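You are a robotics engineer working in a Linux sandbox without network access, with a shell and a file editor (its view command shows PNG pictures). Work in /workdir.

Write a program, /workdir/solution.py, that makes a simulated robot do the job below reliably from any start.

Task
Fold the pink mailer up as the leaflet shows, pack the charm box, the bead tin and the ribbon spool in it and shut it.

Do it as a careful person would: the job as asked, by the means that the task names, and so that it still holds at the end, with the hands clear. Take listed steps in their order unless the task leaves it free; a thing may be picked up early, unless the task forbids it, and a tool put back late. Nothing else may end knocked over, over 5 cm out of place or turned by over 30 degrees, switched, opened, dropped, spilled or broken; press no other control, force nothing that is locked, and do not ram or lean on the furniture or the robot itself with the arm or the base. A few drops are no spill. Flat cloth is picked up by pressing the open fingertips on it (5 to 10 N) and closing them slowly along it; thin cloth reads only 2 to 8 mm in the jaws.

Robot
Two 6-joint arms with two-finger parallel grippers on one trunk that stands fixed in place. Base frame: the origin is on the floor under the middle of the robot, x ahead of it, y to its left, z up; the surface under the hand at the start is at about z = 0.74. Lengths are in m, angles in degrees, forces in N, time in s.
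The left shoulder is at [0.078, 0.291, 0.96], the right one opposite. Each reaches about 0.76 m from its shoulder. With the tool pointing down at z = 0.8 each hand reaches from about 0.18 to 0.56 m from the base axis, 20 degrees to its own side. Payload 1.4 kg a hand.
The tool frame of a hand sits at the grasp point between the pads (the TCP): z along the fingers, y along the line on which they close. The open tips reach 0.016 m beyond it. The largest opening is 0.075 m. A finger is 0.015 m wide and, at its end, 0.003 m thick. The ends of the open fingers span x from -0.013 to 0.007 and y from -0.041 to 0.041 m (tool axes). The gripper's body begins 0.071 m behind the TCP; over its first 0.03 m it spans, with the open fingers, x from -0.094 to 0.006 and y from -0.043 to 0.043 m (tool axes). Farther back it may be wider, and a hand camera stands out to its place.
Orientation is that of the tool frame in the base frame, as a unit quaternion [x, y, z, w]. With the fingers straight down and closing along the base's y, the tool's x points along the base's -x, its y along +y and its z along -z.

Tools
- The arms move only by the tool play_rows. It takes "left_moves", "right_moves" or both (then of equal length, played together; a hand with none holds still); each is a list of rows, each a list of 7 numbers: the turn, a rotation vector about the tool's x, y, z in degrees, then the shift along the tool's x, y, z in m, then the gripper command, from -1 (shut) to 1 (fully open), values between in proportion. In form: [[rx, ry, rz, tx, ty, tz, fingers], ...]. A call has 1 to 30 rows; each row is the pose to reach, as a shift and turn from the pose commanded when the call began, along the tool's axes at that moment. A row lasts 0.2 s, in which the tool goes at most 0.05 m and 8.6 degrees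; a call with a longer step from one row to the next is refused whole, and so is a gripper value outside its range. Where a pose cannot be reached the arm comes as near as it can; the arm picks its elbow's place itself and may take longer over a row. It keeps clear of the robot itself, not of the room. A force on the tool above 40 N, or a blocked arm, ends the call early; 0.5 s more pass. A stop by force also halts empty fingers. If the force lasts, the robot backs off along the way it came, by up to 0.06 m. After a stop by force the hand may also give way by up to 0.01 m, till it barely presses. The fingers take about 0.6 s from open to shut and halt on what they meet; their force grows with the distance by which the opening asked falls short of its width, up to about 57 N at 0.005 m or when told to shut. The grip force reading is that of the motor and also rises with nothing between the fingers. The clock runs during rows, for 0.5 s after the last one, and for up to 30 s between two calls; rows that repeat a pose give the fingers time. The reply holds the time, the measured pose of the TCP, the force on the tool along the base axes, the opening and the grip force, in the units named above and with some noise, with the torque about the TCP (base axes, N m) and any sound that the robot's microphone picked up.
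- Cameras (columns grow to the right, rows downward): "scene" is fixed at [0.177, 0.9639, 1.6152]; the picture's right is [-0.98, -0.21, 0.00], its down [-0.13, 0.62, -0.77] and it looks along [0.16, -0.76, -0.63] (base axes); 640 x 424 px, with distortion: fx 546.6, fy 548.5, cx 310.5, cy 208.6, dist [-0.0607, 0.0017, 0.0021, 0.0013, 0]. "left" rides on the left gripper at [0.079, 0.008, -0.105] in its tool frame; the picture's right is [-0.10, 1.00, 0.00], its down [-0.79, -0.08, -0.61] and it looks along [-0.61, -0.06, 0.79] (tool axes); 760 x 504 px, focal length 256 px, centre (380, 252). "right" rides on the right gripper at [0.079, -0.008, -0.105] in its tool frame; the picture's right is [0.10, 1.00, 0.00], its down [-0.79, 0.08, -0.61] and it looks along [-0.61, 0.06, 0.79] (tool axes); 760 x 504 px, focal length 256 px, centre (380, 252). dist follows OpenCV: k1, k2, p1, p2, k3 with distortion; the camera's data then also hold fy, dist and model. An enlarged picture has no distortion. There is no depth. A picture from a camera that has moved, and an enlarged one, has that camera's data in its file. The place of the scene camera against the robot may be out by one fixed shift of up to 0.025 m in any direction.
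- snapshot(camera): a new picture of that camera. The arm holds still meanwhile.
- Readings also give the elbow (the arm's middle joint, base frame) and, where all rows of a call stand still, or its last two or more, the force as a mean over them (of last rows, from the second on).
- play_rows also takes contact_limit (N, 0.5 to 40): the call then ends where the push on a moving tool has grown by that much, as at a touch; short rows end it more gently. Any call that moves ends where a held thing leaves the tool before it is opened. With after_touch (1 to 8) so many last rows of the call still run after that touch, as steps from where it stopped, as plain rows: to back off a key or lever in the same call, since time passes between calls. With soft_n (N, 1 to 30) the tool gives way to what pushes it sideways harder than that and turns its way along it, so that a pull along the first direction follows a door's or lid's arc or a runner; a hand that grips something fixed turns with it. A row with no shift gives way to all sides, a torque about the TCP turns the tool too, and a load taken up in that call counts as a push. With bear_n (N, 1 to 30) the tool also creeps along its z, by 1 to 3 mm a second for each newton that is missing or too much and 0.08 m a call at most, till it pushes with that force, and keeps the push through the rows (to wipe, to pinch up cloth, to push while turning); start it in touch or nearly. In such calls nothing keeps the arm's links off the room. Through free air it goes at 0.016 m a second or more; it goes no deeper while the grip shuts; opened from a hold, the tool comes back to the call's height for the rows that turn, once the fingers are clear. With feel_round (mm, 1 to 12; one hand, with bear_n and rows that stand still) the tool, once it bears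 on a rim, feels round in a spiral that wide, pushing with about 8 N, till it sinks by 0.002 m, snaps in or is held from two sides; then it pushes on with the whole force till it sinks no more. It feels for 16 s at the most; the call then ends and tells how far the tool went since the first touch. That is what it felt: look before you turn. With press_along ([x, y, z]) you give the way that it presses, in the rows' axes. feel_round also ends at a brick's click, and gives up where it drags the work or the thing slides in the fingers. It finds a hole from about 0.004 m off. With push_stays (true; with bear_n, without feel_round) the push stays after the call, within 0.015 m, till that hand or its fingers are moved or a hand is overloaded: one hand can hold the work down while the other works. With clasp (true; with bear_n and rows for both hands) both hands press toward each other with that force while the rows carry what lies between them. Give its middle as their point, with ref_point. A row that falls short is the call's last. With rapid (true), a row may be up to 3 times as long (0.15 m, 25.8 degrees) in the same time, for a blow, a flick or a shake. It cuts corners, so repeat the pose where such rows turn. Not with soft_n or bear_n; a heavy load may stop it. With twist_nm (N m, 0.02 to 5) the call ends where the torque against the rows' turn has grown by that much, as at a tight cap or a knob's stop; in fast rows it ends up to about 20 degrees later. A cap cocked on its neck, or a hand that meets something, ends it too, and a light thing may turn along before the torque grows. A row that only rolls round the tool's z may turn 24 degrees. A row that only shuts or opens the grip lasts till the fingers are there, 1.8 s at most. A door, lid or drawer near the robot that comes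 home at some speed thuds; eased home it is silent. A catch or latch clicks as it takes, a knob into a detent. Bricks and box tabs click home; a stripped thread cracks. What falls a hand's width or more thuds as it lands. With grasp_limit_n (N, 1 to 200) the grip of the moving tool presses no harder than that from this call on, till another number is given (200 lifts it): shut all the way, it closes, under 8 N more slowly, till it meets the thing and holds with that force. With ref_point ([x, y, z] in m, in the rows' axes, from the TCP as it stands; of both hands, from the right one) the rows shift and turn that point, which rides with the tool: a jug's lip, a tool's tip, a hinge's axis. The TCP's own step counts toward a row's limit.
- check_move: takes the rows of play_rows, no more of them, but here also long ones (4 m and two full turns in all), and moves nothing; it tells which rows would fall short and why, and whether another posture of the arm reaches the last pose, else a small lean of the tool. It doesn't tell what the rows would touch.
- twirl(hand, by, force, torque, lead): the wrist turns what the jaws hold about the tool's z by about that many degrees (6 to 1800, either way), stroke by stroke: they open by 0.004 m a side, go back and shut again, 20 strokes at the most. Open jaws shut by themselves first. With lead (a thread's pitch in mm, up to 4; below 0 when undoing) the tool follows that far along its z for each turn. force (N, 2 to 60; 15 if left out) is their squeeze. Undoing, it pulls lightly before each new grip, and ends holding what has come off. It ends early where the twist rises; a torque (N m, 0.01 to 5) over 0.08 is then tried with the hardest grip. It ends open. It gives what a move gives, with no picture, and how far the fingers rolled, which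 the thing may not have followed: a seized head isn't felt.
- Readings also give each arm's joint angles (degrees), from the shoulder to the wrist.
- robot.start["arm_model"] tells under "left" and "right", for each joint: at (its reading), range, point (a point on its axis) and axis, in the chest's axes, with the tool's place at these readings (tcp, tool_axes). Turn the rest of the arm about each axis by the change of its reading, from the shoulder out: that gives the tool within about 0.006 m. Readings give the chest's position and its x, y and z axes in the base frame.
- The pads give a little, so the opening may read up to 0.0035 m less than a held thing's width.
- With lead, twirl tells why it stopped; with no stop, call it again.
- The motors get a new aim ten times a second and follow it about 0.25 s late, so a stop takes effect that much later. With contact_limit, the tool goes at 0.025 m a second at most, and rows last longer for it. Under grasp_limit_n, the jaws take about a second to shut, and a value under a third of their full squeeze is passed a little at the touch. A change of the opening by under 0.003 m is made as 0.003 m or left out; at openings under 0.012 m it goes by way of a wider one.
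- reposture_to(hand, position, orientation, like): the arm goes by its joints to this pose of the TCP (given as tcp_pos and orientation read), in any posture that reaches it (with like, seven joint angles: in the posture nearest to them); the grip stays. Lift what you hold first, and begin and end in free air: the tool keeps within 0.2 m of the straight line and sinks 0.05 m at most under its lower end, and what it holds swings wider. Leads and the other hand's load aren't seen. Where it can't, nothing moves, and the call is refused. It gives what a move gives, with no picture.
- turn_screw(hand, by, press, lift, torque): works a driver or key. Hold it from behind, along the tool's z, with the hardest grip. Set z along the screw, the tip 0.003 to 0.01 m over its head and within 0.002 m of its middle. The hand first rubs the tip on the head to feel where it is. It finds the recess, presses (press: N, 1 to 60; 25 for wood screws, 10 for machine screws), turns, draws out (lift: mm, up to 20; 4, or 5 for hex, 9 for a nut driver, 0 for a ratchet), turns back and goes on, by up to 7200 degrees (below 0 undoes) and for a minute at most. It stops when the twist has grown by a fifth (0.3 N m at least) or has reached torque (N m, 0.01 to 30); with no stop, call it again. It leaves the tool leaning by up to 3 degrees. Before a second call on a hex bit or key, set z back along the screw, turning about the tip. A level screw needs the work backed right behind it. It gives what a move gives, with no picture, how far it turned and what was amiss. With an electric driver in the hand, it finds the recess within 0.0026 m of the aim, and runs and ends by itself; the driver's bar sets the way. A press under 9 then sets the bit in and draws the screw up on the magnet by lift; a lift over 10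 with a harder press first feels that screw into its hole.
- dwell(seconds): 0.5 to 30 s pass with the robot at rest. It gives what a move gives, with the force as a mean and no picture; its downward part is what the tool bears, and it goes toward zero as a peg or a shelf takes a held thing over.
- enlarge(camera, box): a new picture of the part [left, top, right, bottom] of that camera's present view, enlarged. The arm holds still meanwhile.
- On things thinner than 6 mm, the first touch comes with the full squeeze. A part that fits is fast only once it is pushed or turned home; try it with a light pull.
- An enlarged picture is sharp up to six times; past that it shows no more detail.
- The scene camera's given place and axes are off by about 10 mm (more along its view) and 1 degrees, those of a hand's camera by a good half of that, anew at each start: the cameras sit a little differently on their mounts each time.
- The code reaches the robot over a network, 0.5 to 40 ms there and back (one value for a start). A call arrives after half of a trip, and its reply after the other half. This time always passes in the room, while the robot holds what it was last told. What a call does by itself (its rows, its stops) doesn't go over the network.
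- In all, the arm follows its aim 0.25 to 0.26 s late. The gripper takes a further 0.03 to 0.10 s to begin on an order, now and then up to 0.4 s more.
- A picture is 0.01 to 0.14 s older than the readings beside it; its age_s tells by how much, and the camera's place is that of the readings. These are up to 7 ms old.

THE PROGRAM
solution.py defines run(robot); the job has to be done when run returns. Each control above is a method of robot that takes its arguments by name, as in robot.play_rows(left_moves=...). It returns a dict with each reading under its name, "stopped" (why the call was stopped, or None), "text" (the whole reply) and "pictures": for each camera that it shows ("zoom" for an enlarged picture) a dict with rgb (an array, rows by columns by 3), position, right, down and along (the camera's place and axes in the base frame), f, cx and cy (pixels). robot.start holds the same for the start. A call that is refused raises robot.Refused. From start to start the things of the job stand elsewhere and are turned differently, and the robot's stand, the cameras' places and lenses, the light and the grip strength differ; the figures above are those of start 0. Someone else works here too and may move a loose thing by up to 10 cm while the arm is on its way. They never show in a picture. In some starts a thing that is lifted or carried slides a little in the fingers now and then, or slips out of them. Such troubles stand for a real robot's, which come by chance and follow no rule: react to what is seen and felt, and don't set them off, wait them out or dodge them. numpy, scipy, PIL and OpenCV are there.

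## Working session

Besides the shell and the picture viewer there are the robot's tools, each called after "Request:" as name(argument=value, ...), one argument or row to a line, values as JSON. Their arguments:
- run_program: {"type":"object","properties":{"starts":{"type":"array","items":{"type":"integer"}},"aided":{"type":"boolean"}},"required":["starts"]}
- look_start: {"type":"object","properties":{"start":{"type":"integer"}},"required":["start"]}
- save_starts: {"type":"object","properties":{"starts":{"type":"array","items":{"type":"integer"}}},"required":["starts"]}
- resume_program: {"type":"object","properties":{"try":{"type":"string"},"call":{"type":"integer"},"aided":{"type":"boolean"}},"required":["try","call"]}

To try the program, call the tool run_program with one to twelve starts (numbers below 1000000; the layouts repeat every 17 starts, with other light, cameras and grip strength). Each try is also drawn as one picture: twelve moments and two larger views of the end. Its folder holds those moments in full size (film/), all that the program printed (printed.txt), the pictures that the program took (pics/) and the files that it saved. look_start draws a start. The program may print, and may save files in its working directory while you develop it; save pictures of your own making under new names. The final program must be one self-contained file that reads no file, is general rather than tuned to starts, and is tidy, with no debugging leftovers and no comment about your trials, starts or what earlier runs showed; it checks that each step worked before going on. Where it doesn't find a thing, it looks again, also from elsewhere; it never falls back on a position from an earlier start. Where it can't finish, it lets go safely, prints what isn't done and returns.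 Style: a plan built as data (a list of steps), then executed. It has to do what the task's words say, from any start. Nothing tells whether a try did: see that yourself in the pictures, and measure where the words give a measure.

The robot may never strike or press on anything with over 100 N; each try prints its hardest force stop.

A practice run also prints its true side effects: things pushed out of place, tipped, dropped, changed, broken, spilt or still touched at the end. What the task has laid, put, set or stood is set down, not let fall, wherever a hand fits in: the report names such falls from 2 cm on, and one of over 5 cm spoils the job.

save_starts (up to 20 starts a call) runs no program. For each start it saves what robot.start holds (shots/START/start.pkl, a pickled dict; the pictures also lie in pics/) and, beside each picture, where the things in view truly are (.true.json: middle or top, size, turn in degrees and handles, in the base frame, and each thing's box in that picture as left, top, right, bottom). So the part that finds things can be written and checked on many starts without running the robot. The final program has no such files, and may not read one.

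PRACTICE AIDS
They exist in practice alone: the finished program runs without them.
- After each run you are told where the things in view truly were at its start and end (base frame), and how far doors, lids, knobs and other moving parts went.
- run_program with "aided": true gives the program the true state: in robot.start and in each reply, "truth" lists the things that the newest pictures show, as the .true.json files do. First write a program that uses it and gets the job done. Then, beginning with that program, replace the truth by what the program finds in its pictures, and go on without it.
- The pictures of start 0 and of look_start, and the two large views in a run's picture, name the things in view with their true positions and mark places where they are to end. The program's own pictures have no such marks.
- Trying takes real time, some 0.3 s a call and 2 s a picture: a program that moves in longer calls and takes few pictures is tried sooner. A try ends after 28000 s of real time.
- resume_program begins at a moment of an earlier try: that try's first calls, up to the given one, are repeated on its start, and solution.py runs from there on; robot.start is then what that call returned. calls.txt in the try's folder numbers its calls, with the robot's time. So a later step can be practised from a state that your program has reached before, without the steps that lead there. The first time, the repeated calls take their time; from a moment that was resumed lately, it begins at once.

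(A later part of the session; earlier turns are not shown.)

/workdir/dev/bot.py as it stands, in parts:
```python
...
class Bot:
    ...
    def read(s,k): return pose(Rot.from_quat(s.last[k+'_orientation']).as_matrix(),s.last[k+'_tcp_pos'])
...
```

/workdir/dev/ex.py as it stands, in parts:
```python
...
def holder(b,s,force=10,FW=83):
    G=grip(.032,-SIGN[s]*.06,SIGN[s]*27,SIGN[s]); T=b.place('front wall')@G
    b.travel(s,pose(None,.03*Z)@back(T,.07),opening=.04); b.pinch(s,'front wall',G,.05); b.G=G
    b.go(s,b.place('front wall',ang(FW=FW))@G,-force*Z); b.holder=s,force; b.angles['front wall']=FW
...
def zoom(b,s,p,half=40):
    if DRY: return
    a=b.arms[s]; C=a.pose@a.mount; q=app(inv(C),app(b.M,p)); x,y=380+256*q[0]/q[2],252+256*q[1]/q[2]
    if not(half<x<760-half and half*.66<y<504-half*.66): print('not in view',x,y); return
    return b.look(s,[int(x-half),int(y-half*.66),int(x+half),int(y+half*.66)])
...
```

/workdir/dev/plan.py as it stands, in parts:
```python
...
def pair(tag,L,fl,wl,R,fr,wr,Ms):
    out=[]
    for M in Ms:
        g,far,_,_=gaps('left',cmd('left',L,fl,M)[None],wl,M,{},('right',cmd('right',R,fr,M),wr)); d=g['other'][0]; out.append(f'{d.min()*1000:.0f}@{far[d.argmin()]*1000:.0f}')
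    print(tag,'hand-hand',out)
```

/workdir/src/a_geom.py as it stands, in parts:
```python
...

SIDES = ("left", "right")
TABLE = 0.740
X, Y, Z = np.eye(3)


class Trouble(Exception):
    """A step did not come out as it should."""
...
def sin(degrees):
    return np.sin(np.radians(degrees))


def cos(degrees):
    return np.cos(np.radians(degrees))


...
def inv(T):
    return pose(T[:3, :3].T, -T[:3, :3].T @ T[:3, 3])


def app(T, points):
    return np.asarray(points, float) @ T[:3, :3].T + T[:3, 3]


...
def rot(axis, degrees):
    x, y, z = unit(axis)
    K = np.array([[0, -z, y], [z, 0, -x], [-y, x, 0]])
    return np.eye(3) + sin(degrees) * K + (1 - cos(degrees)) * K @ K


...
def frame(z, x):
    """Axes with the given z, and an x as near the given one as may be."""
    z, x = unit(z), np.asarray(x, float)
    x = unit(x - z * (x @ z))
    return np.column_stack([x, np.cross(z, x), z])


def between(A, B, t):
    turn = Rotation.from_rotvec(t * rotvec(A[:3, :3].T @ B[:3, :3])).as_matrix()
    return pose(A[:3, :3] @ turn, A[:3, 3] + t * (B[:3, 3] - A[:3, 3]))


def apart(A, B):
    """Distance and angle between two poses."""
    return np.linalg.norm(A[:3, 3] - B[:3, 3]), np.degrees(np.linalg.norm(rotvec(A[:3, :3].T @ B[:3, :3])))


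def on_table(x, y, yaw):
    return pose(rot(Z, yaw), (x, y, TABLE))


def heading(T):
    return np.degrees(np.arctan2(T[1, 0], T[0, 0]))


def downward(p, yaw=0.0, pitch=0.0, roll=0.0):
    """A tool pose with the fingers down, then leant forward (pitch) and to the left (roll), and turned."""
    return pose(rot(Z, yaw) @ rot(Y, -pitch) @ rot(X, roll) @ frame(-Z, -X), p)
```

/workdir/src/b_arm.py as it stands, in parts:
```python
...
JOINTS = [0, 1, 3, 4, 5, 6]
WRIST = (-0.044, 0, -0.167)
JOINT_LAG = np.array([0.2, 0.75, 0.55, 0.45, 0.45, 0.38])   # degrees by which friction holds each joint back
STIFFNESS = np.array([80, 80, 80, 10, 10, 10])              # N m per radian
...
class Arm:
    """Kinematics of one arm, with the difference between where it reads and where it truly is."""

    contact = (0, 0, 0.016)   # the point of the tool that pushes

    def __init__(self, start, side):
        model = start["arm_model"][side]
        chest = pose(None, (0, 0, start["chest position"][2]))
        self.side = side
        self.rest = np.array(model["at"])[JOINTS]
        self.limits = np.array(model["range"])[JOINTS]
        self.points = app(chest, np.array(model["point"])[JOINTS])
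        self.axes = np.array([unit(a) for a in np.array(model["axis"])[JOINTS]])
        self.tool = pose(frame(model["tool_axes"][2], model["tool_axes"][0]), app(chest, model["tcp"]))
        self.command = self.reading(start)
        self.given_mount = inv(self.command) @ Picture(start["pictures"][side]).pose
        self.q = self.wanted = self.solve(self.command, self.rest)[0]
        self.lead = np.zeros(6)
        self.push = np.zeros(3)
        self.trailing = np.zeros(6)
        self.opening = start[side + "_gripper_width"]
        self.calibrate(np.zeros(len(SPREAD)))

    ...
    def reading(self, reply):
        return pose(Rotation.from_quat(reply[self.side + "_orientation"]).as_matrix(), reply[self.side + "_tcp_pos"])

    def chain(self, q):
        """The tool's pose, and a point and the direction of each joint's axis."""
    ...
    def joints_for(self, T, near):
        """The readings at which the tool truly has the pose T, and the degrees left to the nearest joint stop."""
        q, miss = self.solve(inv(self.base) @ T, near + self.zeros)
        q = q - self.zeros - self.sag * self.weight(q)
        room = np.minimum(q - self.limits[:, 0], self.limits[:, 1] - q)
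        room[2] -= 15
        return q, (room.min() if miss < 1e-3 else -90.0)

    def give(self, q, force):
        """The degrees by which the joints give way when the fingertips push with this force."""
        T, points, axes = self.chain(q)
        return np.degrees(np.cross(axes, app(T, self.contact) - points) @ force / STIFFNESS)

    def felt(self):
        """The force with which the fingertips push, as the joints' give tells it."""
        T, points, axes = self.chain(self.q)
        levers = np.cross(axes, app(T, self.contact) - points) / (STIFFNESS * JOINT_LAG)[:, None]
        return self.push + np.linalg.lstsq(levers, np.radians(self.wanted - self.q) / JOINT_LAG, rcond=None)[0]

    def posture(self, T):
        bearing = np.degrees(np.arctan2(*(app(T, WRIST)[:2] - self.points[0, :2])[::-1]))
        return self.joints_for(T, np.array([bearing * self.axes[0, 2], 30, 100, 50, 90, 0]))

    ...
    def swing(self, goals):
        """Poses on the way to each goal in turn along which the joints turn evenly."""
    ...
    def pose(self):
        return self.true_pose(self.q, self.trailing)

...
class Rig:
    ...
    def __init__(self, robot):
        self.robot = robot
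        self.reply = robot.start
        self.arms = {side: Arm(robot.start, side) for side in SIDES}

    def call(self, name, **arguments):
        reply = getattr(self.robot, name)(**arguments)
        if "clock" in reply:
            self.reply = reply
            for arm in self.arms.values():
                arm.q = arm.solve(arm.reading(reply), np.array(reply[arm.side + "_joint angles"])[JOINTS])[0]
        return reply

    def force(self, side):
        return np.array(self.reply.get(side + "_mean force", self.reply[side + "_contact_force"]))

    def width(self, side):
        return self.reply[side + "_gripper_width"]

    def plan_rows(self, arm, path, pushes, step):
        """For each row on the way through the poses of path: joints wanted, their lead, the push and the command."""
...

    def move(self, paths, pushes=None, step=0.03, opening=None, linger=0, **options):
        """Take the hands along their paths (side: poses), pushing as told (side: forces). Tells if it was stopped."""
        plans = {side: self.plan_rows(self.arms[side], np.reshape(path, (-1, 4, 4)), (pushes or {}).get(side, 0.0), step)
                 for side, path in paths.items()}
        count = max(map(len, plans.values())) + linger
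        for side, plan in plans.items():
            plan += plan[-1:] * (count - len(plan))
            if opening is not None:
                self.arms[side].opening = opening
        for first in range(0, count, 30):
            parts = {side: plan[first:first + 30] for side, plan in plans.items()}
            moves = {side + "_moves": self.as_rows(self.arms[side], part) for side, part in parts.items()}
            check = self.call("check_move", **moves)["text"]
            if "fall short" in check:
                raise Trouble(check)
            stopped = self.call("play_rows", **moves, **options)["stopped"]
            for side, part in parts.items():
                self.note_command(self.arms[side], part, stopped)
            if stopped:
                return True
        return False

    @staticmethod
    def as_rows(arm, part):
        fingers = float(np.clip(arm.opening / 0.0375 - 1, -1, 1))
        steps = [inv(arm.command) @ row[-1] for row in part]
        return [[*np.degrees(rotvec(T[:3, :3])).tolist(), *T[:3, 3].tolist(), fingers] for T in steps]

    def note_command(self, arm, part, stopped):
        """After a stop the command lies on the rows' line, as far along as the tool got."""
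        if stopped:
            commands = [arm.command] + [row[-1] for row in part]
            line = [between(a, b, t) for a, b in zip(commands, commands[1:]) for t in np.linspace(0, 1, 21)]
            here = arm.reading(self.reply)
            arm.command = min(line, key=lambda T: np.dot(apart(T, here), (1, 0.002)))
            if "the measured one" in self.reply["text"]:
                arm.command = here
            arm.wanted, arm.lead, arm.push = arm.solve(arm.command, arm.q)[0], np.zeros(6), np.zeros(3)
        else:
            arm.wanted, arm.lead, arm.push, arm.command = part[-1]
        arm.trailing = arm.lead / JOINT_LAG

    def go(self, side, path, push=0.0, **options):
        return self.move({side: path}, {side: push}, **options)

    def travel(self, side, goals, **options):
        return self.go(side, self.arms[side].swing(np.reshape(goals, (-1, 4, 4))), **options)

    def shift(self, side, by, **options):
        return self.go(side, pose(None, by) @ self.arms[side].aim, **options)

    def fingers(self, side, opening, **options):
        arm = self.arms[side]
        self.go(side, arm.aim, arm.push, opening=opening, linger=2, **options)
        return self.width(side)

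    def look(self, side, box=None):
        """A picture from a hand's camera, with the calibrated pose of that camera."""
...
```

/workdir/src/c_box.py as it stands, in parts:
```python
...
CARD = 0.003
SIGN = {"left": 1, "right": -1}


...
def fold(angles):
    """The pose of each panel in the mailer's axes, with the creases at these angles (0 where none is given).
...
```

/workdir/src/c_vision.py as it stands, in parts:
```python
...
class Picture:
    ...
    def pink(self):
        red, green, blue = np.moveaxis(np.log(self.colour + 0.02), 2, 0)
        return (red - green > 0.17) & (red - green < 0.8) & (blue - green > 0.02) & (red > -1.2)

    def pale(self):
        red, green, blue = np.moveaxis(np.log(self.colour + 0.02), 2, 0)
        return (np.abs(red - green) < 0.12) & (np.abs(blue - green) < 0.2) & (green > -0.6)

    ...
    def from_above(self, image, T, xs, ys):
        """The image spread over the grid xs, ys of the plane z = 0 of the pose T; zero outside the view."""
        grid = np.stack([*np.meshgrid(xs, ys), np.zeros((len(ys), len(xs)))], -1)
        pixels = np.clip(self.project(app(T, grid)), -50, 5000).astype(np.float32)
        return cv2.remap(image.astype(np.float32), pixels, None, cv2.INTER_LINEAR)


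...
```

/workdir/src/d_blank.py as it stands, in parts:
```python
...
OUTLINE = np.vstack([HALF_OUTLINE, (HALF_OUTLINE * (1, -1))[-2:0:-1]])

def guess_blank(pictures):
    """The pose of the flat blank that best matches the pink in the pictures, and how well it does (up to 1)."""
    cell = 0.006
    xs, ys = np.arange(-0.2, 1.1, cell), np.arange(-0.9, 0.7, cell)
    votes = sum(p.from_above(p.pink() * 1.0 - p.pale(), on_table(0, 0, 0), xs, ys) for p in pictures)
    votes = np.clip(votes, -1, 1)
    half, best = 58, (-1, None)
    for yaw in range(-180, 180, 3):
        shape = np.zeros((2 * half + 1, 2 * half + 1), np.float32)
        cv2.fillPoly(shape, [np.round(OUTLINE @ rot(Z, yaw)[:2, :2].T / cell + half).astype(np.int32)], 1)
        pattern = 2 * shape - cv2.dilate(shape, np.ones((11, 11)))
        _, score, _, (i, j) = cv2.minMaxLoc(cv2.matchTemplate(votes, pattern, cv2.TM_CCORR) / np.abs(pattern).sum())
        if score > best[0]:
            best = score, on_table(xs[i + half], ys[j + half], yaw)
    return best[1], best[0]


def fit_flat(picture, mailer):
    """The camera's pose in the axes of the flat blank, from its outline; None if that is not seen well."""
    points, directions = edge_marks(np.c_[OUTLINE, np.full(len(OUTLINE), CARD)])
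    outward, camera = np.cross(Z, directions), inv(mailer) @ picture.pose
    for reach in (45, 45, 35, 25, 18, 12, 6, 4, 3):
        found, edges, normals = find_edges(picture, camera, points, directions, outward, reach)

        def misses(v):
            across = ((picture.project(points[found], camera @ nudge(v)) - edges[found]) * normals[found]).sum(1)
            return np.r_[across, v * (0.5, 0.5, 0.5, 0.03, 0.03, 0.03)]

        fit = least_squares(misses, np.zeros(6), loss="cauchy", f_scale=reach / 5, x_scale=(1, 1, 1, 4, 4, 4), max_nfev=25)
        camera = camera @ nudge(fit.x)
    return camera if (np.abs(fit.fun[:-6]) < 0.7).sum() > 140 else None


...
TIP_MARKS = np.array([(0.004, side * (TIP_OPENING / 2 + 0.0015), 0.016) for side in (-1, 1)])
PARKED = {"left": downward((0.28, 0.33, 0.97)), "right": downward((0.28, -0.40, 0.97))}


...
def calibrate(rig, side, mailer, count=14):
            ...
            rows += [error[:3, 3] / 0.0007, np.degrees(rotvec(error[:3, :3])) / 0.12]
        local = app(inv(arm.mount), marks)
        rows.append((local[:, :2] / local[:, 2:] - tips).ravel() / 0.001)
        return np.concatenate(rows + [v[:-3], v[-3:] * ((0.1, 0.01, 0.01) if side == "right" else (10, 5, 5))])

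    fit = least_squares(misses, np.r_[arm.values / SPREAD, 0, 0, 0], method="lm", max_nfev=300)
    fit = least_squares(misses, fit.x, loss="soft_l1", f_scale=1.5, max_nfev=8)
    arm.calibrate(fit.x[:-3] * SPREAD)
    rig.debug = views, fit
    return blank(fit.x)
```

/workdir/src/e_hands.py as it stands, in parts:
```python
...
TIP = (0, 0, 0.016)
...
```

```bash
cd /workdir; mkdir -p old; cp -r src old/src_074; cp -r dev old/dev_074
python3 - <<'E'
import re
s=open('src/b_arm.py').read()
s=s.replace('''    contact = (0, 0, 0.016)   # the point of the tool that pushes

''','').replace('self.contact','TIP')
s=s.replace('WRIST = (-0.044, 0, -0.167)\n','WRIST = (-0.044, 0, -0.167)                                 # places in the tool\'s axes\nTIP = (0, 0, 0.016)\n')
a=s.index('    def move(self, paths'); b=s.index('    @staticmethod\n    def as_rows')
s=s[:a]+'''    def move(self, paths, pushes=None, step=0.03, opening=None, linger=0, carrying=False, **options):
        """Take the hands along their paths (side: poses), pushing as told (side: forces). The other keeps on as it is."""
        plans = {side: [(arm.wanted, arm.lead, arm.push, arm.command)] for side, arm in self.arms.items()}
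        for side, path in paths.items():
            plans[side] = self.plan_rows(self.arms[side], np.reshape(path, (-1, 4, 4)), (pushes or {}).get(side, 0.0), step)
            if opening is not None:
                self.arms[side].opening = opening
        count = max(map(len, plans.values())) + linger
        for plan in plans.values():
            plan += plan[-1:] * (count - len(plan))
        for first in range(0, count, 30):
            parts = {side: plan[first:first + 30] for side, plan in plans.items()}
            for _ in range(3):
                stopped = self.play(parts, options)
                if not stopped:
                    break
                if carrying or "left the tool" not in stopped:
                    raise Trouble(stopped)
                parts = self.rest_of(parts)

    def play(self, parts, options):
        moves = {side + "_moves": self.as_rows(self.arms[side], part) for side, part in parts.items()}
        check = self.call("check_move", **moves)["text"]
        if "fall short" in check:
            raise Trouble(check)
        stopped = self.call("play_rows", **moves, **options)["stopped"]
        for side, part in parts.items():
            self.note_command(self.arms[side], part, stopped)
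        return stopped

    def rest_of(self, parts):
        """The rows that are left after a stop, led up to from the present commands."""
        misses = [[np.dot(apart(self.arms[side].chain(row[0])[0], self.arms[side].command), (1, 0.002)) for row in part]
                  for side, part in parts.items()]
        first, rest = np.sum(misses, axis=0).argmin(), {}
        for side, part in parts.items():
            *state, command = part[first]
            lead_in = [(*state, between(self.arms[side].command, command, t)) for t in (0.25, 0.5, 0.75)]
            rest[side] = (lead_in + part[first:])[-30:]
        return rest

'''+s[b:]
s=s.replace('''        if "clock" in reply:
            self.reply = reply
''','''        if "clock" in reply:
            self.reply = reply
            self.clicks += sum(line.count("click") for line in reply["text"].splitlines() if line.startswith("heard"))
''').replace('''        self.reply = robot.start
''','''        self.reply = robot.start
        self.clicks = 0
''')
a=s.index('    def force(self, side)'); b=s.index('    def width(self, side)')
s=s[:a]+s[b:]
s=s.replace('''        return self.move({side: path}, {side: push}, **options)''','''        self.move({side: path}, {side: push}, **options)''')
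s=s.replace('''        return self.go(side, self.arms[side].swing(np.reshape(goals, (-1, 4, 4))), **options)''','''        self.go(side, self.arms[side].swing(np.reshape(goals, (-1, 4, 4))), **options)''')
a=s.index('    def shift(self, side'); b=s.index('    def fingers(self')
s=s[:a]+s[b:]
open('src/b_arm.py','w').write(s)
g=open('src/a_geom.py').read()
g=g.replace('SIDES = ("left", "right")\n','SIDES = ("left", "right")\nSIGN = {"left": 1, "right": -1}\nOTHER = {"left": "right", "right": "left"}\n')
g=g.replace('''def on_table(''','''def shifted(T, by):
    return pose(None, by) @ T


def back(T, distance):
    return T @ pose(None, (0, 0, -distance))


def bearing(v):
    return np.degrees(np.arctan2(v[1], v[0]))


def on_table(''').replace('return np.degrees(np.arctan2(T[1, 0], T[0, 0]))','return bearing(T[:, 0])')
open('src/a_geom.py','w').write(g)
s=open('src/b_arm.py').read()
s=s.replace('''        bearing = np.degrees(np.arctan2(*(app(T, WRIST)[:2] - self.points[0, :2])[::-1]))
        return self.joints_for(T, np.array([bearing * self.axes[0, 2], 30, 100, 50, 90, 0]))''','''        swivel = bearing(app(T, WRIST) - self.points[0]) * self.axes[0, 2]
        return self.joints_for(T, np.array([swivel, 30, 100, 50, 90, 0]))''')
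open('src/b_arm.py','w').write(s)
c=open('src/c_box.py').read().replace('SIGN = {"left": 1, "right": -1}\n','')
open('src/c_box.py','w').write(c)
E
grep -h "heard" runs/069_start3/log.txt runs/076_start3/log.txt | head -3; grep -h -o "stopped in row.*" runs/*/log.txt runs/*/printed.txt | sed 's/row [0-9]*//' | cut -c1-170 | sort | uniq -c | sort -rn | head -12; python3 -c "
import json,glob
from PIL import Image
f=sorted(glob.glob('/workdir/runs/076_start3/pics/*zoom.png'))[0]; print(Image.open(f).size, open(f[:-3]+'json').read()[:400])"
```

```text
    ! 485 heard: click, click
    ! 554 heard: click, click
      7 stopped in  (left hand): the arm was blocked (hand on something outside); the commanded pose is now the measured one
      4 stopped in  (right hand): the held thing left the tool; the commanded pose is now the measured one
      3 stopped in  (left hand): the held thing left the tool; the commanded pose is now the measured one
      2 stopped in  (right hand): the force on the tool passed its limit at 40 N (the readings are from after the stop); the commanded pose is now the measured one
      1 stopped in  (right hand): the force on the tool passed its limit at 43 N (the readings are from after the stop); the commanded pose is now the measured one
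      1 stopped in  (right hand): the force on the tool passed its limit at 42 N (the readings are from after the stop); the commanded pose is now the measured one
      1 stopped in  (right hand): the force on the tool changed by as much as was asked; the commanded pose now lies on the row's line, as far along as the tool got
(640, 422) {"position": [0.2798, -0.6407, 1.5369], "right": [0.8925, -0.4511, 0.0], "down": [-0.3361, -0.665, -0.667], "along": [0.3009, 0.5952, -0.7451], "f": 1574.6, "cx": 415.1, "cy": 124.5, "age_s": 0.053}
```

```bash
cd /workdir; python3 - <<'E'
s=open('src/b_arm.py').read()
a=s.index('    def note_command'); b=s.index('    def go(self')
s=s[:a]+'''    def note_command(self, arm, part, stopped):
        """After a stop the robot takes the measured pose for its command."""
        if stopped:
            arm.wanted, arm.lead, arm.push, arm.command = arm.q, np.zeros(6), np.zeros(3), arm.reading(self.reply)
        else:
            arm.wanted, arm.lead, arm.push, arm.command = part[-1]
        arm.trailing = arm.lead / JOINT_LAG

'''+s[b:]
open('src/b_arm.py','w').write(s)
s=open('src/d_blank.py').read()
a=s.index('def guess_blank'); b=s.index('def fit_flat')
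s=s[:a]+'''def match_outline(pictures, vote, outline, yaws):
    """The pose on the table at which the outline best encloses the votes for it, and how well it does (up to 1)."""
    cell = 0.005
    xs, ys = np.arange(-0.2, 1.1, cell), np.arange(-0.9, 0.8, cell)
    votes = np.clip(sum(p.from_above(vote(p), on_table(0, 0, 0), xs, ys) for p in pictures), -1, 1)
    half, best = int(np.linalg.norm(outline, axis=1).max() / cell) + 8, (-1, None)
    for yaw in yaws:
        shape = np.zeros((2 * half + 1, 2 * half + 1), np.float32)
        cv2.fillPoly(shape, [np.round(outline @ rot(Z, yaw)[:2, :2].T / cell + half).astype(np.int32)], 1)
        pattern = 2 * shape - cv2.dilate(shape, np.ones((13, 13)))
        _, score, _, (i, j) = cv2.minMaxLoc(cv2.matchTemplate(votes, pattern, cv2.TM_CCORR) / np.abs(pattern).sum())
        if score > best[0]:
            best = score, on_table(xs[i + half], ys[j + half], yaw)
    return best[1], best[0]


def find_blank(pictures):
    return match_outline(pictures, lambda p: p.pink() * 1.0 - p.pale(), OUTLINE, range(-180, 180, 3))


'''+s[b:]
s=s.replace('''PARKED = {"left": downward((0.28, 0.33, 0.97)), "right": downward((0.28, -0.40, 0.97))}\n''','').replace('    rig.debug = views, fit\n','')
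open('src/d_blank.py','w').write(s)
E
cat > src/g_bench.py <<'E'
# ---------------------------------------------------------------- what the hands can do to the mailer

def grip(x, y, lean, flip):
    """The tool's pose in a panel's axes, with its tips at x, y. Without lean (toward y) they point at the crease."""
    z = np.array([-cos(lean), sin(lean), 0])
    R = np.column_stack([np.cross(flip * Z, z), flip * Z, z])
    return pose(R, np.array([x, y, 0]) - R @ TIP)


class Bench(Rig):
    """The robot at the mailer, whose pose is self.M. Points, directions and forces are given in the mailer's axes."""

    def __init__(self, robot):
        super().__init__(robot)
        self.M, self.angles = None, {}
        self.holder = None                        # the hand that holds the mailer down, and its force
        self.busy = dict.fromkeys(SIDES, False)   # the hands that are at the mailer

    def angle(self, name):
        return self.angles.get(name, 0.0)

    def vec(self, v):
        return np.asarray(v, float) @ self.M[:3, :3].T

    def panel(self, name, changes=None):
        """A panel's pose in the mailer's axes, with some creases at other angles than they have now."""
        return fold({**self.angles, **(changes or {})})[name]

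    def place(self, name, changes=None, M=None):
        return (self.M if M is None else M) @ self.panel(name, changes)

    def hand(self, point, z, x, at=TIP):
        """The tool's pose that has its point `at` on `point`, its z along z and its x about along x."""
        R = frame(z, x)
        return self.M @ pose(R, np.asarray(point, float) - R @ at)

    def off(self, T, by):
        return shifted(T, self.vec(by))

    # looking

    def lookout(self, side):
        """A pose high on the hand's own side from which its camera faces the mailer."""
        target, arm, best = app(self.M, (0.04, 0, 0.04)), self.arms[side], (-np.inf, None)
        for ahead, aside, up in product((0.13, 0.2, 0.07), (0.26, 0.33), (0.31, 0.26)):
            sight = np.array([ahead, -SIGN[side] * aside, -up])
            for swivel in (0, 30, 60):
                R = frame(sight, rot(Z, SIGN[side] * swivel) @ (sight * (-1, -1, 0))) @ rot(Y, 14)
                T = pose(R, target - sight - R @ arm.mount[:3, 3])
                room = min(arm.room(T), 500 * (T[0, 3] - 0.2))
                if room > 12:
                    return T
                best = max(best, (room, T), key=lambda pair: pair[0])
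        return best[1]

    def park(self, *sides):
        self.move({side: self.arms[side].swing([self.lookout(side)]) for side in sides}, step=0.04, linger=1)

    def see(self, *loose):
        """Bring the free hands to their lookouts and find the mailer's pose and its creases' angles anew.
        The creases named as loose may be anywhere."""
        free = [side for side in SIDES if not self.busy[side]]
        self.park(*free)
        self.estimate([self.look_at(side, self.outline()) for side in free], loose)

    def glance(self, side):
        """Make sure, from where the hand is, that the mailer has not been moved in the meantime."""
        if not any(self.busy.values()) and not in_place(self.look(side), self.M, self.angles):
            raise Trouble("the mailer has been moved")

    def outline(self):
        return np.vstack([app(self.M @ T, PANELS[name].corners) for name, T in fold(self.angles).items()])

    def look_at(self, side, points, margin=0.04):
        """A picture enlarged to the surroundings of these points."""
        arm = self.arms[side]
        local = app(inv(arm.pose @ arm.mount), points)
        depth = np.maximum(local[:, 2:], 0.05)
        pixels, pad = arm.centre + arm.focal * local[:, :2] / depth, arm.focal * margin / depth
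        low, high = (pixels - pad).min(0), (pixels + pad).max(0)
        half = arm.centre * min(1, ((high - low) / 2 / arm.centre).max())
        middle = np.clip((low + high) / 2, half, 2 * arm.centre - half)
        return self.look(side, np.r_[middle - half, middle + half].astype(int).tolist())

    def estimate(self, pictures, loose):
        self.M, self.angles = track(pictures, self.M, self.angles, loose)

    # moving

    def approach(self, side, goals, opening):
        self.travel(side, goals, opening=opening, linger=1)
        self.glance(side)
        self.busy[side] = True

    def leave(self, side, path):
        self.go(side, path)
        self.busy[side] = False
        if self.holder and self.holder[0] == side:
            self.holder = None

    def press(self, side, T, force):
        """Hold the mailer down with the hand at this pose."""
        self.go(side, T, -force * Z, step=0.015, linger=1)
        self.holder = side, force

    def work(self, side, path, pushes=0.0, opening=None, **options):
        """Move one hand, pushing as told; a hand that holds the mailer down leans against that push."""
        if opening is not None:
            self.arms[side].opening = opening
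        path = np.reshape(path, (-1, 4, 4))
        paths, pushes = {side: path}, {side: self.vec(np.broadcast_to(pushes, (len(path), 3)))}
        if self.holder and self.holder[0] != side:
            other, force = self.holder
            paths[other], pushes[other] = self.arms[other].aim, -force * Z - 0.5 * pushes[side][-1] * (1, 1, 0)
        self.move(paths, pushes, **options)

    def insist(self, side, path, most):
        """Go through the poses one by one, each time with the force that the hand felt last, up to a limit."""
        for T in path:
            force = self.arms[side].felt() @ self.M[:3, :3]
            self.work(side, T, force * min(1, most / (np.linalg.norm(force) + 1e-9)), step=0.015)

    def pinch(self, side, name, G, run_up=0.05, opening=0.04, by_way_of=()):
        T = self.place(name) @ G
        self.approach(side, [*by_way_of, back(T, run_up)], opening)
        self.go(side, T, step=0.02, linger=1)
        if not 0.0012 < self.fingers(side, 0) < 0.005:
            raise Trouble(f"the {side} hand has missed the {name}")

    def let_go(self, side, run_up=0.07, opening=0.04):
        arm = self.arms[side]
        self.go(side, arm.aim)
        self.fingers(side, opening)
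        self.leave(side, back(arm.aim, run_up))

    def stand_off(self):
        """Take the hands off whatever they are at, out along their fingers and up."""
        for side in sorted(SIDES, key=lambda side: bool(self.holder) and self.holder[0] == side):
            arm = self.arms[side]
            if not self.busy[side]:
                continue
            self.go(side, arm.pose)
            if self.width(side) > 0.001:
                self.fingers(side, min(self.width(side) + 0.02, 0.075))
            for distance, rise in ((0.06, 0.05), (0.06, 0.0), (0.03, 0.03), (0.0, 0.0)):
                try:
                    out = back(arm.aim, distance)
                    self.leave(side, [out, shifted(out, rise * Z)])
                    break
                except Trouble:
                    continue
E
python3 - <<'E'
s=open('/workdir/src/b_arm.py').read()
s=s.replace('''        self.given_mount = inv(self.command) @ Picture(start["pictures"][side]).pose
''','''        picture = Picture(start["pictures"][side])
        self.given_mount, self.focal, self.centre = inv(self.command) @ picture.pose, picture.focal, picture.centre
''')
open('/workdir/src/b_arm.py','w').write(s)
s=open('/workdir/src/a_geom.py').read()
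s='from itertools import product\n\n'+s
open('/workdir/src/a_geom.py','w').write(s)
E
git init -q . 2>/dev/null; mv src/e_hands.py old/; ls src
```

```text
a_geom.py
b_arm.py
c_box.py
c_vision.py
d_blank.py
g_bench.py
```

```bash
cd /workdir && ls && wc -l src/*.py dev/*.py old/*.py && cat src/a_geom.py src/b_arm.py
```

```text
ba0.py
cal0.py
cal1.py
cal2.py
dev
dry.sh
fr.py
geo0.py
lg.sh
mont.py
old
pics
rect0.py
runs
shots
solution.py
src
start0
t_guess.py
  116 src/a_geom.py
  243 src/b_arm.py
   53 src/c_box.py
   96 src/c_vision.py
  106 src/d_blank.py
  151 src/g_bench.py
   72 dev/bot.py
  106 dev/dv.py
  181 dev/ex.py
   22 dev/fit_body.py
   33 dev/fit_body2.py
   23 dev/fit_body3.py
   42 dev/fit_body4.py
   52 dev/kin.py
   23 dev/layouts.py
   45 dev/pin.py
  134 dev/plan.py
   56 dev/vis0.py
  107 old/e_hands.py
 1661 total
from itertools import product

import cv2
import numpy as np
from scipy.ndimage import map_coordinates
from scipy.optimize import least_squares
from scipy.spatial.transform import Rotation

SIDES = ("left", "right")
SIGN = {"left": 1, "right": -1}
OTHER = {"left": "right", "right": "left"}
TABLE = 0.740
X, Y, Z = np.eye(3)


class Trouble(Exception):
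    """A step did not come out as it should."""


# ---------------------------------------------------------------- geometry

def unit(v):
    v = np.asarray(v, float)
    return v / np.linalg.norm(v)


def sin(degrees):
    return np.sin(np.radians(degrees))


def cos(degrees):
    return np.cos(np.radians(degrees))


def pose(R=None, p=(0, 0, 0)):
    T = np.eye(4)
    if R is not None:
        T[:3, :3] = R
    T[:3, 3] = p
    return T


def inv(T):
    return pose(T[:3, :3].T, -T[:3, :3].T @ T[:3, 3])


def app(T, points):
    return np.asarray(points, float) @ T[:3, :3].T + T[:3, 3]


def app_each(poses, point):
    return (np.asarray(poses) @ np.r_[point, 1])[:, :3]


def rot(axis, degrees):
    x, y, z = unit(axis)
    K = np.array([[0, -z, y], [z, 0, -x], [-y, x, 0]])
    return np.eye(3) + sin(degrees) * K + (1 - cos(degrees)) * K @ K


def about(point, axis, degrees):
    R = rot(axis, degrees)
    return pose(R, point - R @ np.asarray(point, float))


def rotvec(R):
    return Rotation.from_matrix(R).as_rotvec()


def nudge(v):
    """The pose of a turn v[:3] (degrees) and a shift v[3:] (mm)."""
    return pose(Rotation.from_rotvec(v[:3], degrees=True).as_matrix(), np.asarray(v[3:]) / 1000)


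def frame(z, x):
    """Axes with the given z, and an x as near the given one as may be."""
    z, x = unit(z), np.asarray(x, float)
    x = unit(x - z * (x @ z))
    return np.column_stack([x, np.cross(z, x), z])


def between(A, B, t):
    turn = Rotation.from_rotvec(t * rotvec(A[:3, :3].T @ B[:3, :3])).as_matrix()
    return pose(A[:3, :3] @ turn, A[:3, 3] + t * (B[:3, 3] - A[:3, 3]))


def apart(A, B):
    """Distance and angle between two poses."""
    return np.linalg.norm(A[:3, 3] - B[:3, 3]), np.degrees(np.linalg.norm(rotvec(A[:3, :3].T @ B[:3, :3])))


def shifted(T, by):
    return pose(None, by) @ T


def back(T, distance):
    return T @ pose(None, (0, 0, -distance))


def bearing(v):
    return np.degrees(np.arctan2(v[1], v[0]))


def on_table(x, y, yaw):
    return pose(rot(Z, yaw), (x, y, TABLE))


def heading(T):
    return bearing(T[:, 0])


def downward(p, yaw=0.0, pitch=0.0, roll=0.0):
    """A tool pose with the fingers down, then leant forward (pitch) and to the left (roll), and turned."""
    return pose(rot(Z, yaw) @ rot(Y, -pitch) @ rot(X, roll) @ frame(-Z, -X), p)


# ---------------------------------------------------------------- arms

JOINTS = [0, 1, 3, 4, 5, 6]
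WRIST = (-0.044, 0, -0.167)                                 # places in the tool's axes
TIP = (0, 0, 0.016)
JOINT_LAG = np.array([0.2, 0.75, 0.55, 0.45, 0.45, 0.38])   # degrees by which friction holds each joint back
STIFFNESS = np.array([80, 80, 80, 10, 10, 10])              # N m per radian
MOST_GIVE = (0.114, 18.5)                                   # with more than this (m, degrees) an arm counts as blocked
BACKLASH = np.array([0.16, 0.03, 0.0, 0.0, 0.0, 0.05])      # degrees by which each link trails its motor
# Expected spread of what is calibrated: camera mount, arm base, joint zeros, sag per N m.
SPREAD = np.array([0.8, 0.8, 0.8, 8, 8, 14, 0.3, 0.3, 0.3, 5, 5, 3, 1, 1, 1.5, 2, 1.5, 1, 0.1, 0.15, 0.4, 0.4])


class Arm:
    """Kinematics of one arm, with the difference between where it reads and where it truly is."""

    def __init__(self, start, side):
        model = start["arm_model"][side]
        chest = pose(None, (0, 0, start["chest position"][2]))
        self.side = side
        self.rest = np.array(model["at"])[JOINTS]
        self.limits = np.array(model["range"])[JOINTS]
        self.points = app(chest, np.array(model["point"])[JOINTS])
        self.axes = np.array([unit(a) for a in np.array(model["axis"])[JOINTS]])
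        self.tool = pose(frame(model["tool_axes"][2], model["tool_axes"][0]), app(chest, model["tcp"]))
        self.command = self.reading(start)
        picture = Picture(start["pictures"][side])
        self.given_mount, self.focal, self.centre = inv(self.command) @ picture.pose, picture.focal, picture.centre
        self.q = self.wanted = self.solve(self.command, self.rest)[0]
        self.lead = np.zeros(6)
        self.push = np.zeros(3)
        self.trailing = np.zeros(6)
        self.opening = start[side + "_gripper_width"]
        self.calibrate(np.zeros(len(SPREAD)))

    def calibrate(self, values):
        self.values = values
        self.mount = self.given_mount @ nudge(values[:6])
        self.base = pose(None, self.points[0]) @ nudge(values[6:12]) @ pose(None, -self.points[0])
        self.zeros = values[12:18]
        self.sag = np.r_[0, values[18:22], 0]

    def reading(self, reply):
        return pose(Rotation.from_quat(reply[self.side + "_orientation"]).as_matrix(), reply[self.side + "_tcp_pos"])

    def chain(self, q):
        """The tool's pose, and a point and the direction of each joint's axis."""
        T, points, axes = np.eye(4), [], []
        for point, axis, turn in zip(self.points, self.axes, q - self.rest):
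            points.append(app(T, point))
            axes.append(T[:3, :3] @ axis)
            T = T @ about(point, axis, turn)
        return T @ self.tool, np.array(points), np.array(axes)

    def solve(self, T, q):
        """Joint angles near q that read as the pose T, and by how much they miss it."""
        q = np.array(q, float)
        for _ in range(30):
            now, points, axes = self.chain(q)
            miss = np.r_[T[:3, 3] - now[:3, 3], 0.2 * rotvec(T[:3, :3] @ now[:3, :3].T)]
            if np.linalg.norm(miss) < 2e-5:
                break
            J = np.vstack([np.cross(axes, now[:3, 3] - points).T, 0.2 * axes.T])
            step = np.linalg.solve(J.T @ J + 1e-5 * np.eye(6), J.T @ miss)
            q += np.degrees(step * min(1, 0.4 / np.abs(step).max()))
            q[2] = np.clip(q[2], 1, 178)
        return q, np.linalg.norm(miss)

    def weight(self, q):
        """The torque that the links' weight puts on each joint."""
        T, points, axes = self.chain(q)
        middles = np.vstack([(points[1:4] + points[2:5]) / 2, app(T, [(-0.044, 0, -0.15), (-0.035, 0, -0.085)])])
        pull = np.outer([1.4, 1.0, 0.45, 0.4, 0.7], -9.8 * Z)
        torques = np.einsum("jlk,jk->jl", np.cross(middles[None] - points[:, None], pull[None]), axes)
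        return (torques * np.triu(np.ones((6, 5)), -1)).sum(1)

    def true_pose(self, q, trailing=0.0, weight=None):
        weight = self.weight(q) if weight is None else weight
        return self.base @ self.chain(q + self.zeros + self.sag * weight - BACKLASH * trailing)[0]

    def joints_for(self, T, near):
        """The readings at which the tool truly has the pose T, and the degrees left to the nearest joint stop."""
        q, miss = self.solve(inv(self.base) @ T, near + self.zeros)
        q = q - self.zeros - self.sag * self.weight(q)
        room = np.minimum(q - self.limits[:, 0], self.limits[:, 1] - q)
        room[2] -= 15
        return q, (room.min() if miss < 1e-3 else -90.0)

    def give(self, q, force):
        """The degrees by which the joints give way when the fingertips push with this force."""
        T, points, axes = self.chain(q)
        return np.degrees(np.cross(axes, app(T, TIP) - points) @ force / STIFFNESS)

    def felt(self):
        """The force with which the fingertips push, as the joints' give tells it."""
        T, points, axes = self.chain(self.q)
        levers = np.cross(axes, app(T, TIP) - points) / (STIFFNESS * JOINT_LAG)[:, None]
        return self.push + np.linalg.lstsq(levers, np.radians(self.wanted - self.q) / JOINT_LAG, rcond=None)[0]

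    def posture(self, T):
        swivel = bearing(app(T, WRIST) - self.points[0]) * self.axes[0, 2]
        return self.joints_for(T, np.array([swivel, 30, 100, 50, 90, 0]))

    def room(self, T):
        return self.posture(T)[1]

    def swing(self, goals):
        """Poses on the way to each goal in turn along which the joints turn evenly."""
        path, q = [], self.wanted
        for goal in goals:
            before, q = q, self.posture(goal)[0]
            count = int(np.abs(q - before).max() / 12) + 1
            path += [self.true_pose(before + (q - before) * k / count) for k in range(1, count)] + [goal]
        return path

    @property
    def pose(self):
        return self.true_pose(self.q, self.trailing)

    @property
    def aim(self):
        return self.true_pose(self.wanted)


class Rig:
    """The robot, moved in true poses of the tools."""

    def __init__(self, robot):
        self.robot = robot
        self.reply = robot.start
        self.clicks = 0
        self.arms = {side: Arm(robot.start, side) for side in SIDES}

    def call(self, name, **arguments):
        reply = getattr(self.robot, name)(**arguments)
        if "clock" in reply:
            self.reply = reply
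            self.clicks += sum(line.count("click") for line in reply["text"].splitlines() if line.startswith("heard"))
            for arm in self.arms.values():
                arm.q = arm.solve(arm.reading(reply), np.array(reply[arm.side + "_joint angles"])[JOINTS])[0]
        return reply

    def width(self, side):
        return self.reply[side + "_gripper_width"]

    def plan_rows(self, arm, path, pushes, step):
        """For each row on the way through the poses of path: joints wanted, their lead, the push and the command."""
        rows, last, q, lead, pushed, command = [], arm.aim, arm.wanted, arm.lead, arm.push, arm.command
        for goal, push in zip(path, np.broadcast_to(pushes, (len(path), 3))):
            distance, angle = apart(last, goal)
            change = np.linalg.norm(push - pushed)
            count = int(np.ceil(max((distance + 0.002 * change) / step, (angle + change) / min(6.0, 400 * step), 1e-3)))
            for t in np.arange(1, count + 1) / count:
                new, room = arm.joints_for(between(last, goal, t), q)
                if room < -6:
                    raise Trouble(f"the {arm.side} hand cannot reach {np.round(goal[:3, 3], 3)}")
                force = pushed + t * (push - pushed)
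                lead = np.clip(lead + 2 * (new - q), -JOINT_LAG, JOINT_LAG)
                q = new
                force = force / max(1, *np.divide(apart(arm.chain(q)[0], arm.chain(q + arm.give(q, force))[0]), MOST_GIVE))
                before, command = command, arm.chain(q + lead + arm.give(q, force))[0]
                parts = int(max(np.divide(apart(before, command), (0.045, 8)))) + 1
                rows += [(q, lead, force, between(before, command, (k + 1) / parts)) for k in range(parts)]
            last, pushed = goal, push
        return rows

    def move(self, paths, pushes=None, step=0.03, opening=None, linger=0, carrying=False, **options):
        """Take the hands along their paths (side: poses), pushing as told (side: forces). The other keeps on as it is."""
        plans = {side: [(arm.wanted, arm.lead, arm.push, arm.command)] for side, arm in self.arms.items()}
        for side, path in paths.items():
            plans[side] = self.plan_rows(self.arms[side], np.reshape(path, (-1, 4, 4)), (pushes or {}).get(side, 0.0), step)
            if opening is not None:
                self.arms[side].opening = opening
        count = max(map(len, plans.values())) + linger
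        for plan in plans.values():
            plan += plan[-1:] * (count - len(plan))
        for first in range(0, count, 30):
            parts = {side: plan[first:first + 30] for side, plan in plans.items()}
            for _ in range(3):
                stopped = self.play(parts, options)
                if not stopped:
                    break
                if carrying or "left the tool" not in stopped:
                    raise Trouble(stopped)
                parts = self.rest_of(parts)

    def play(self, parts, options):
        moves = {side + "_moves": self.as_rows(self.arms[side], part) for side, part in parts.items()}
        check = self.call("check_move", **moves)["text"]
        if "fall short" in check:
            raise Trouble(check)
        stopped = self.call("play_rows", **moves, **options)["stopped"]
        for side, part in parts.items():
            self.note_command(self.arms[side], part, stopped)
        return stopped

    def rest_of(self, parts):
        """The rows that are left after a stop, led up to from the present commands."""
        misses = [[np.dot(apart(self.arms[side].chain(row[0])[0], self.arms[side].command), (1, 0.002)) for row in part]
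                  for side, part in parts.items()]
        first, rest = np.sum(misses, axis=0).argmin(), {}
        for side, part in parts.items():
            *state, command = part[first]
            lead_in = [(*state, between(self.arms[side].command, command, t)) for t in (0.25, 0.5, 0.75)]
            rest[side] = (lead_in + part[first:])[-30:]
        return rest

    @staticmethod
    def as_rows(arm, part):
        fingers = float(np.clip(arm.opening / 0.0375 - 1, -1, 1))
        steps = [inv(arm.command) @ row[-1] for row in part]
        return [[*np.degrees(rotvec(T[:3, :3])).tolist(), *T[:3, 3].tolist(), fingers] for T in steps]

    def note_command(self, arm, part, stopped):
        """After a stop the robot takes the measured pose for its command."""
        if stopped:
            arm.wanted, arm.lead, arm.push, arm.command = arm.q, np.zeros(6), np.zeros(3), arm.reading(self.reply)
        else:
            arm.wanted, arm.lead, arm.push, arm.command = part[-1]
        arm.trailing = arm.lead / JOINT_LAG

    def go(self, side, path, push=0.0, **options):
        self.move({side: path}, {side: push}, **options)

    def travel(self, side, goals, **options):
        self.go(side, self.arms[side].swing(np.reshape(goals, (-1, 4, 4))), **options)

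    def fingers(self, side, opening, **options):
        arm = self.arms[side]
        self.go(side, arm.aim, arm.push, opening=opening, linger=2, **options)
        return self.width(side)

    def look(self, side, box=None):
        """A picture from a hand's camera, with the calibrated pose of that camera."""
        if box is None:
            picture = Picture(self.call("snapshot", camera=side)["pictures"][side])
        else:
            picture = Picture(self.call("enlarge", camera=side, box=box)["pictures"]["zoom"])
        arm = self.arms[side]
        picture.pose = arm.pose @ arm.mount
        return picture
```

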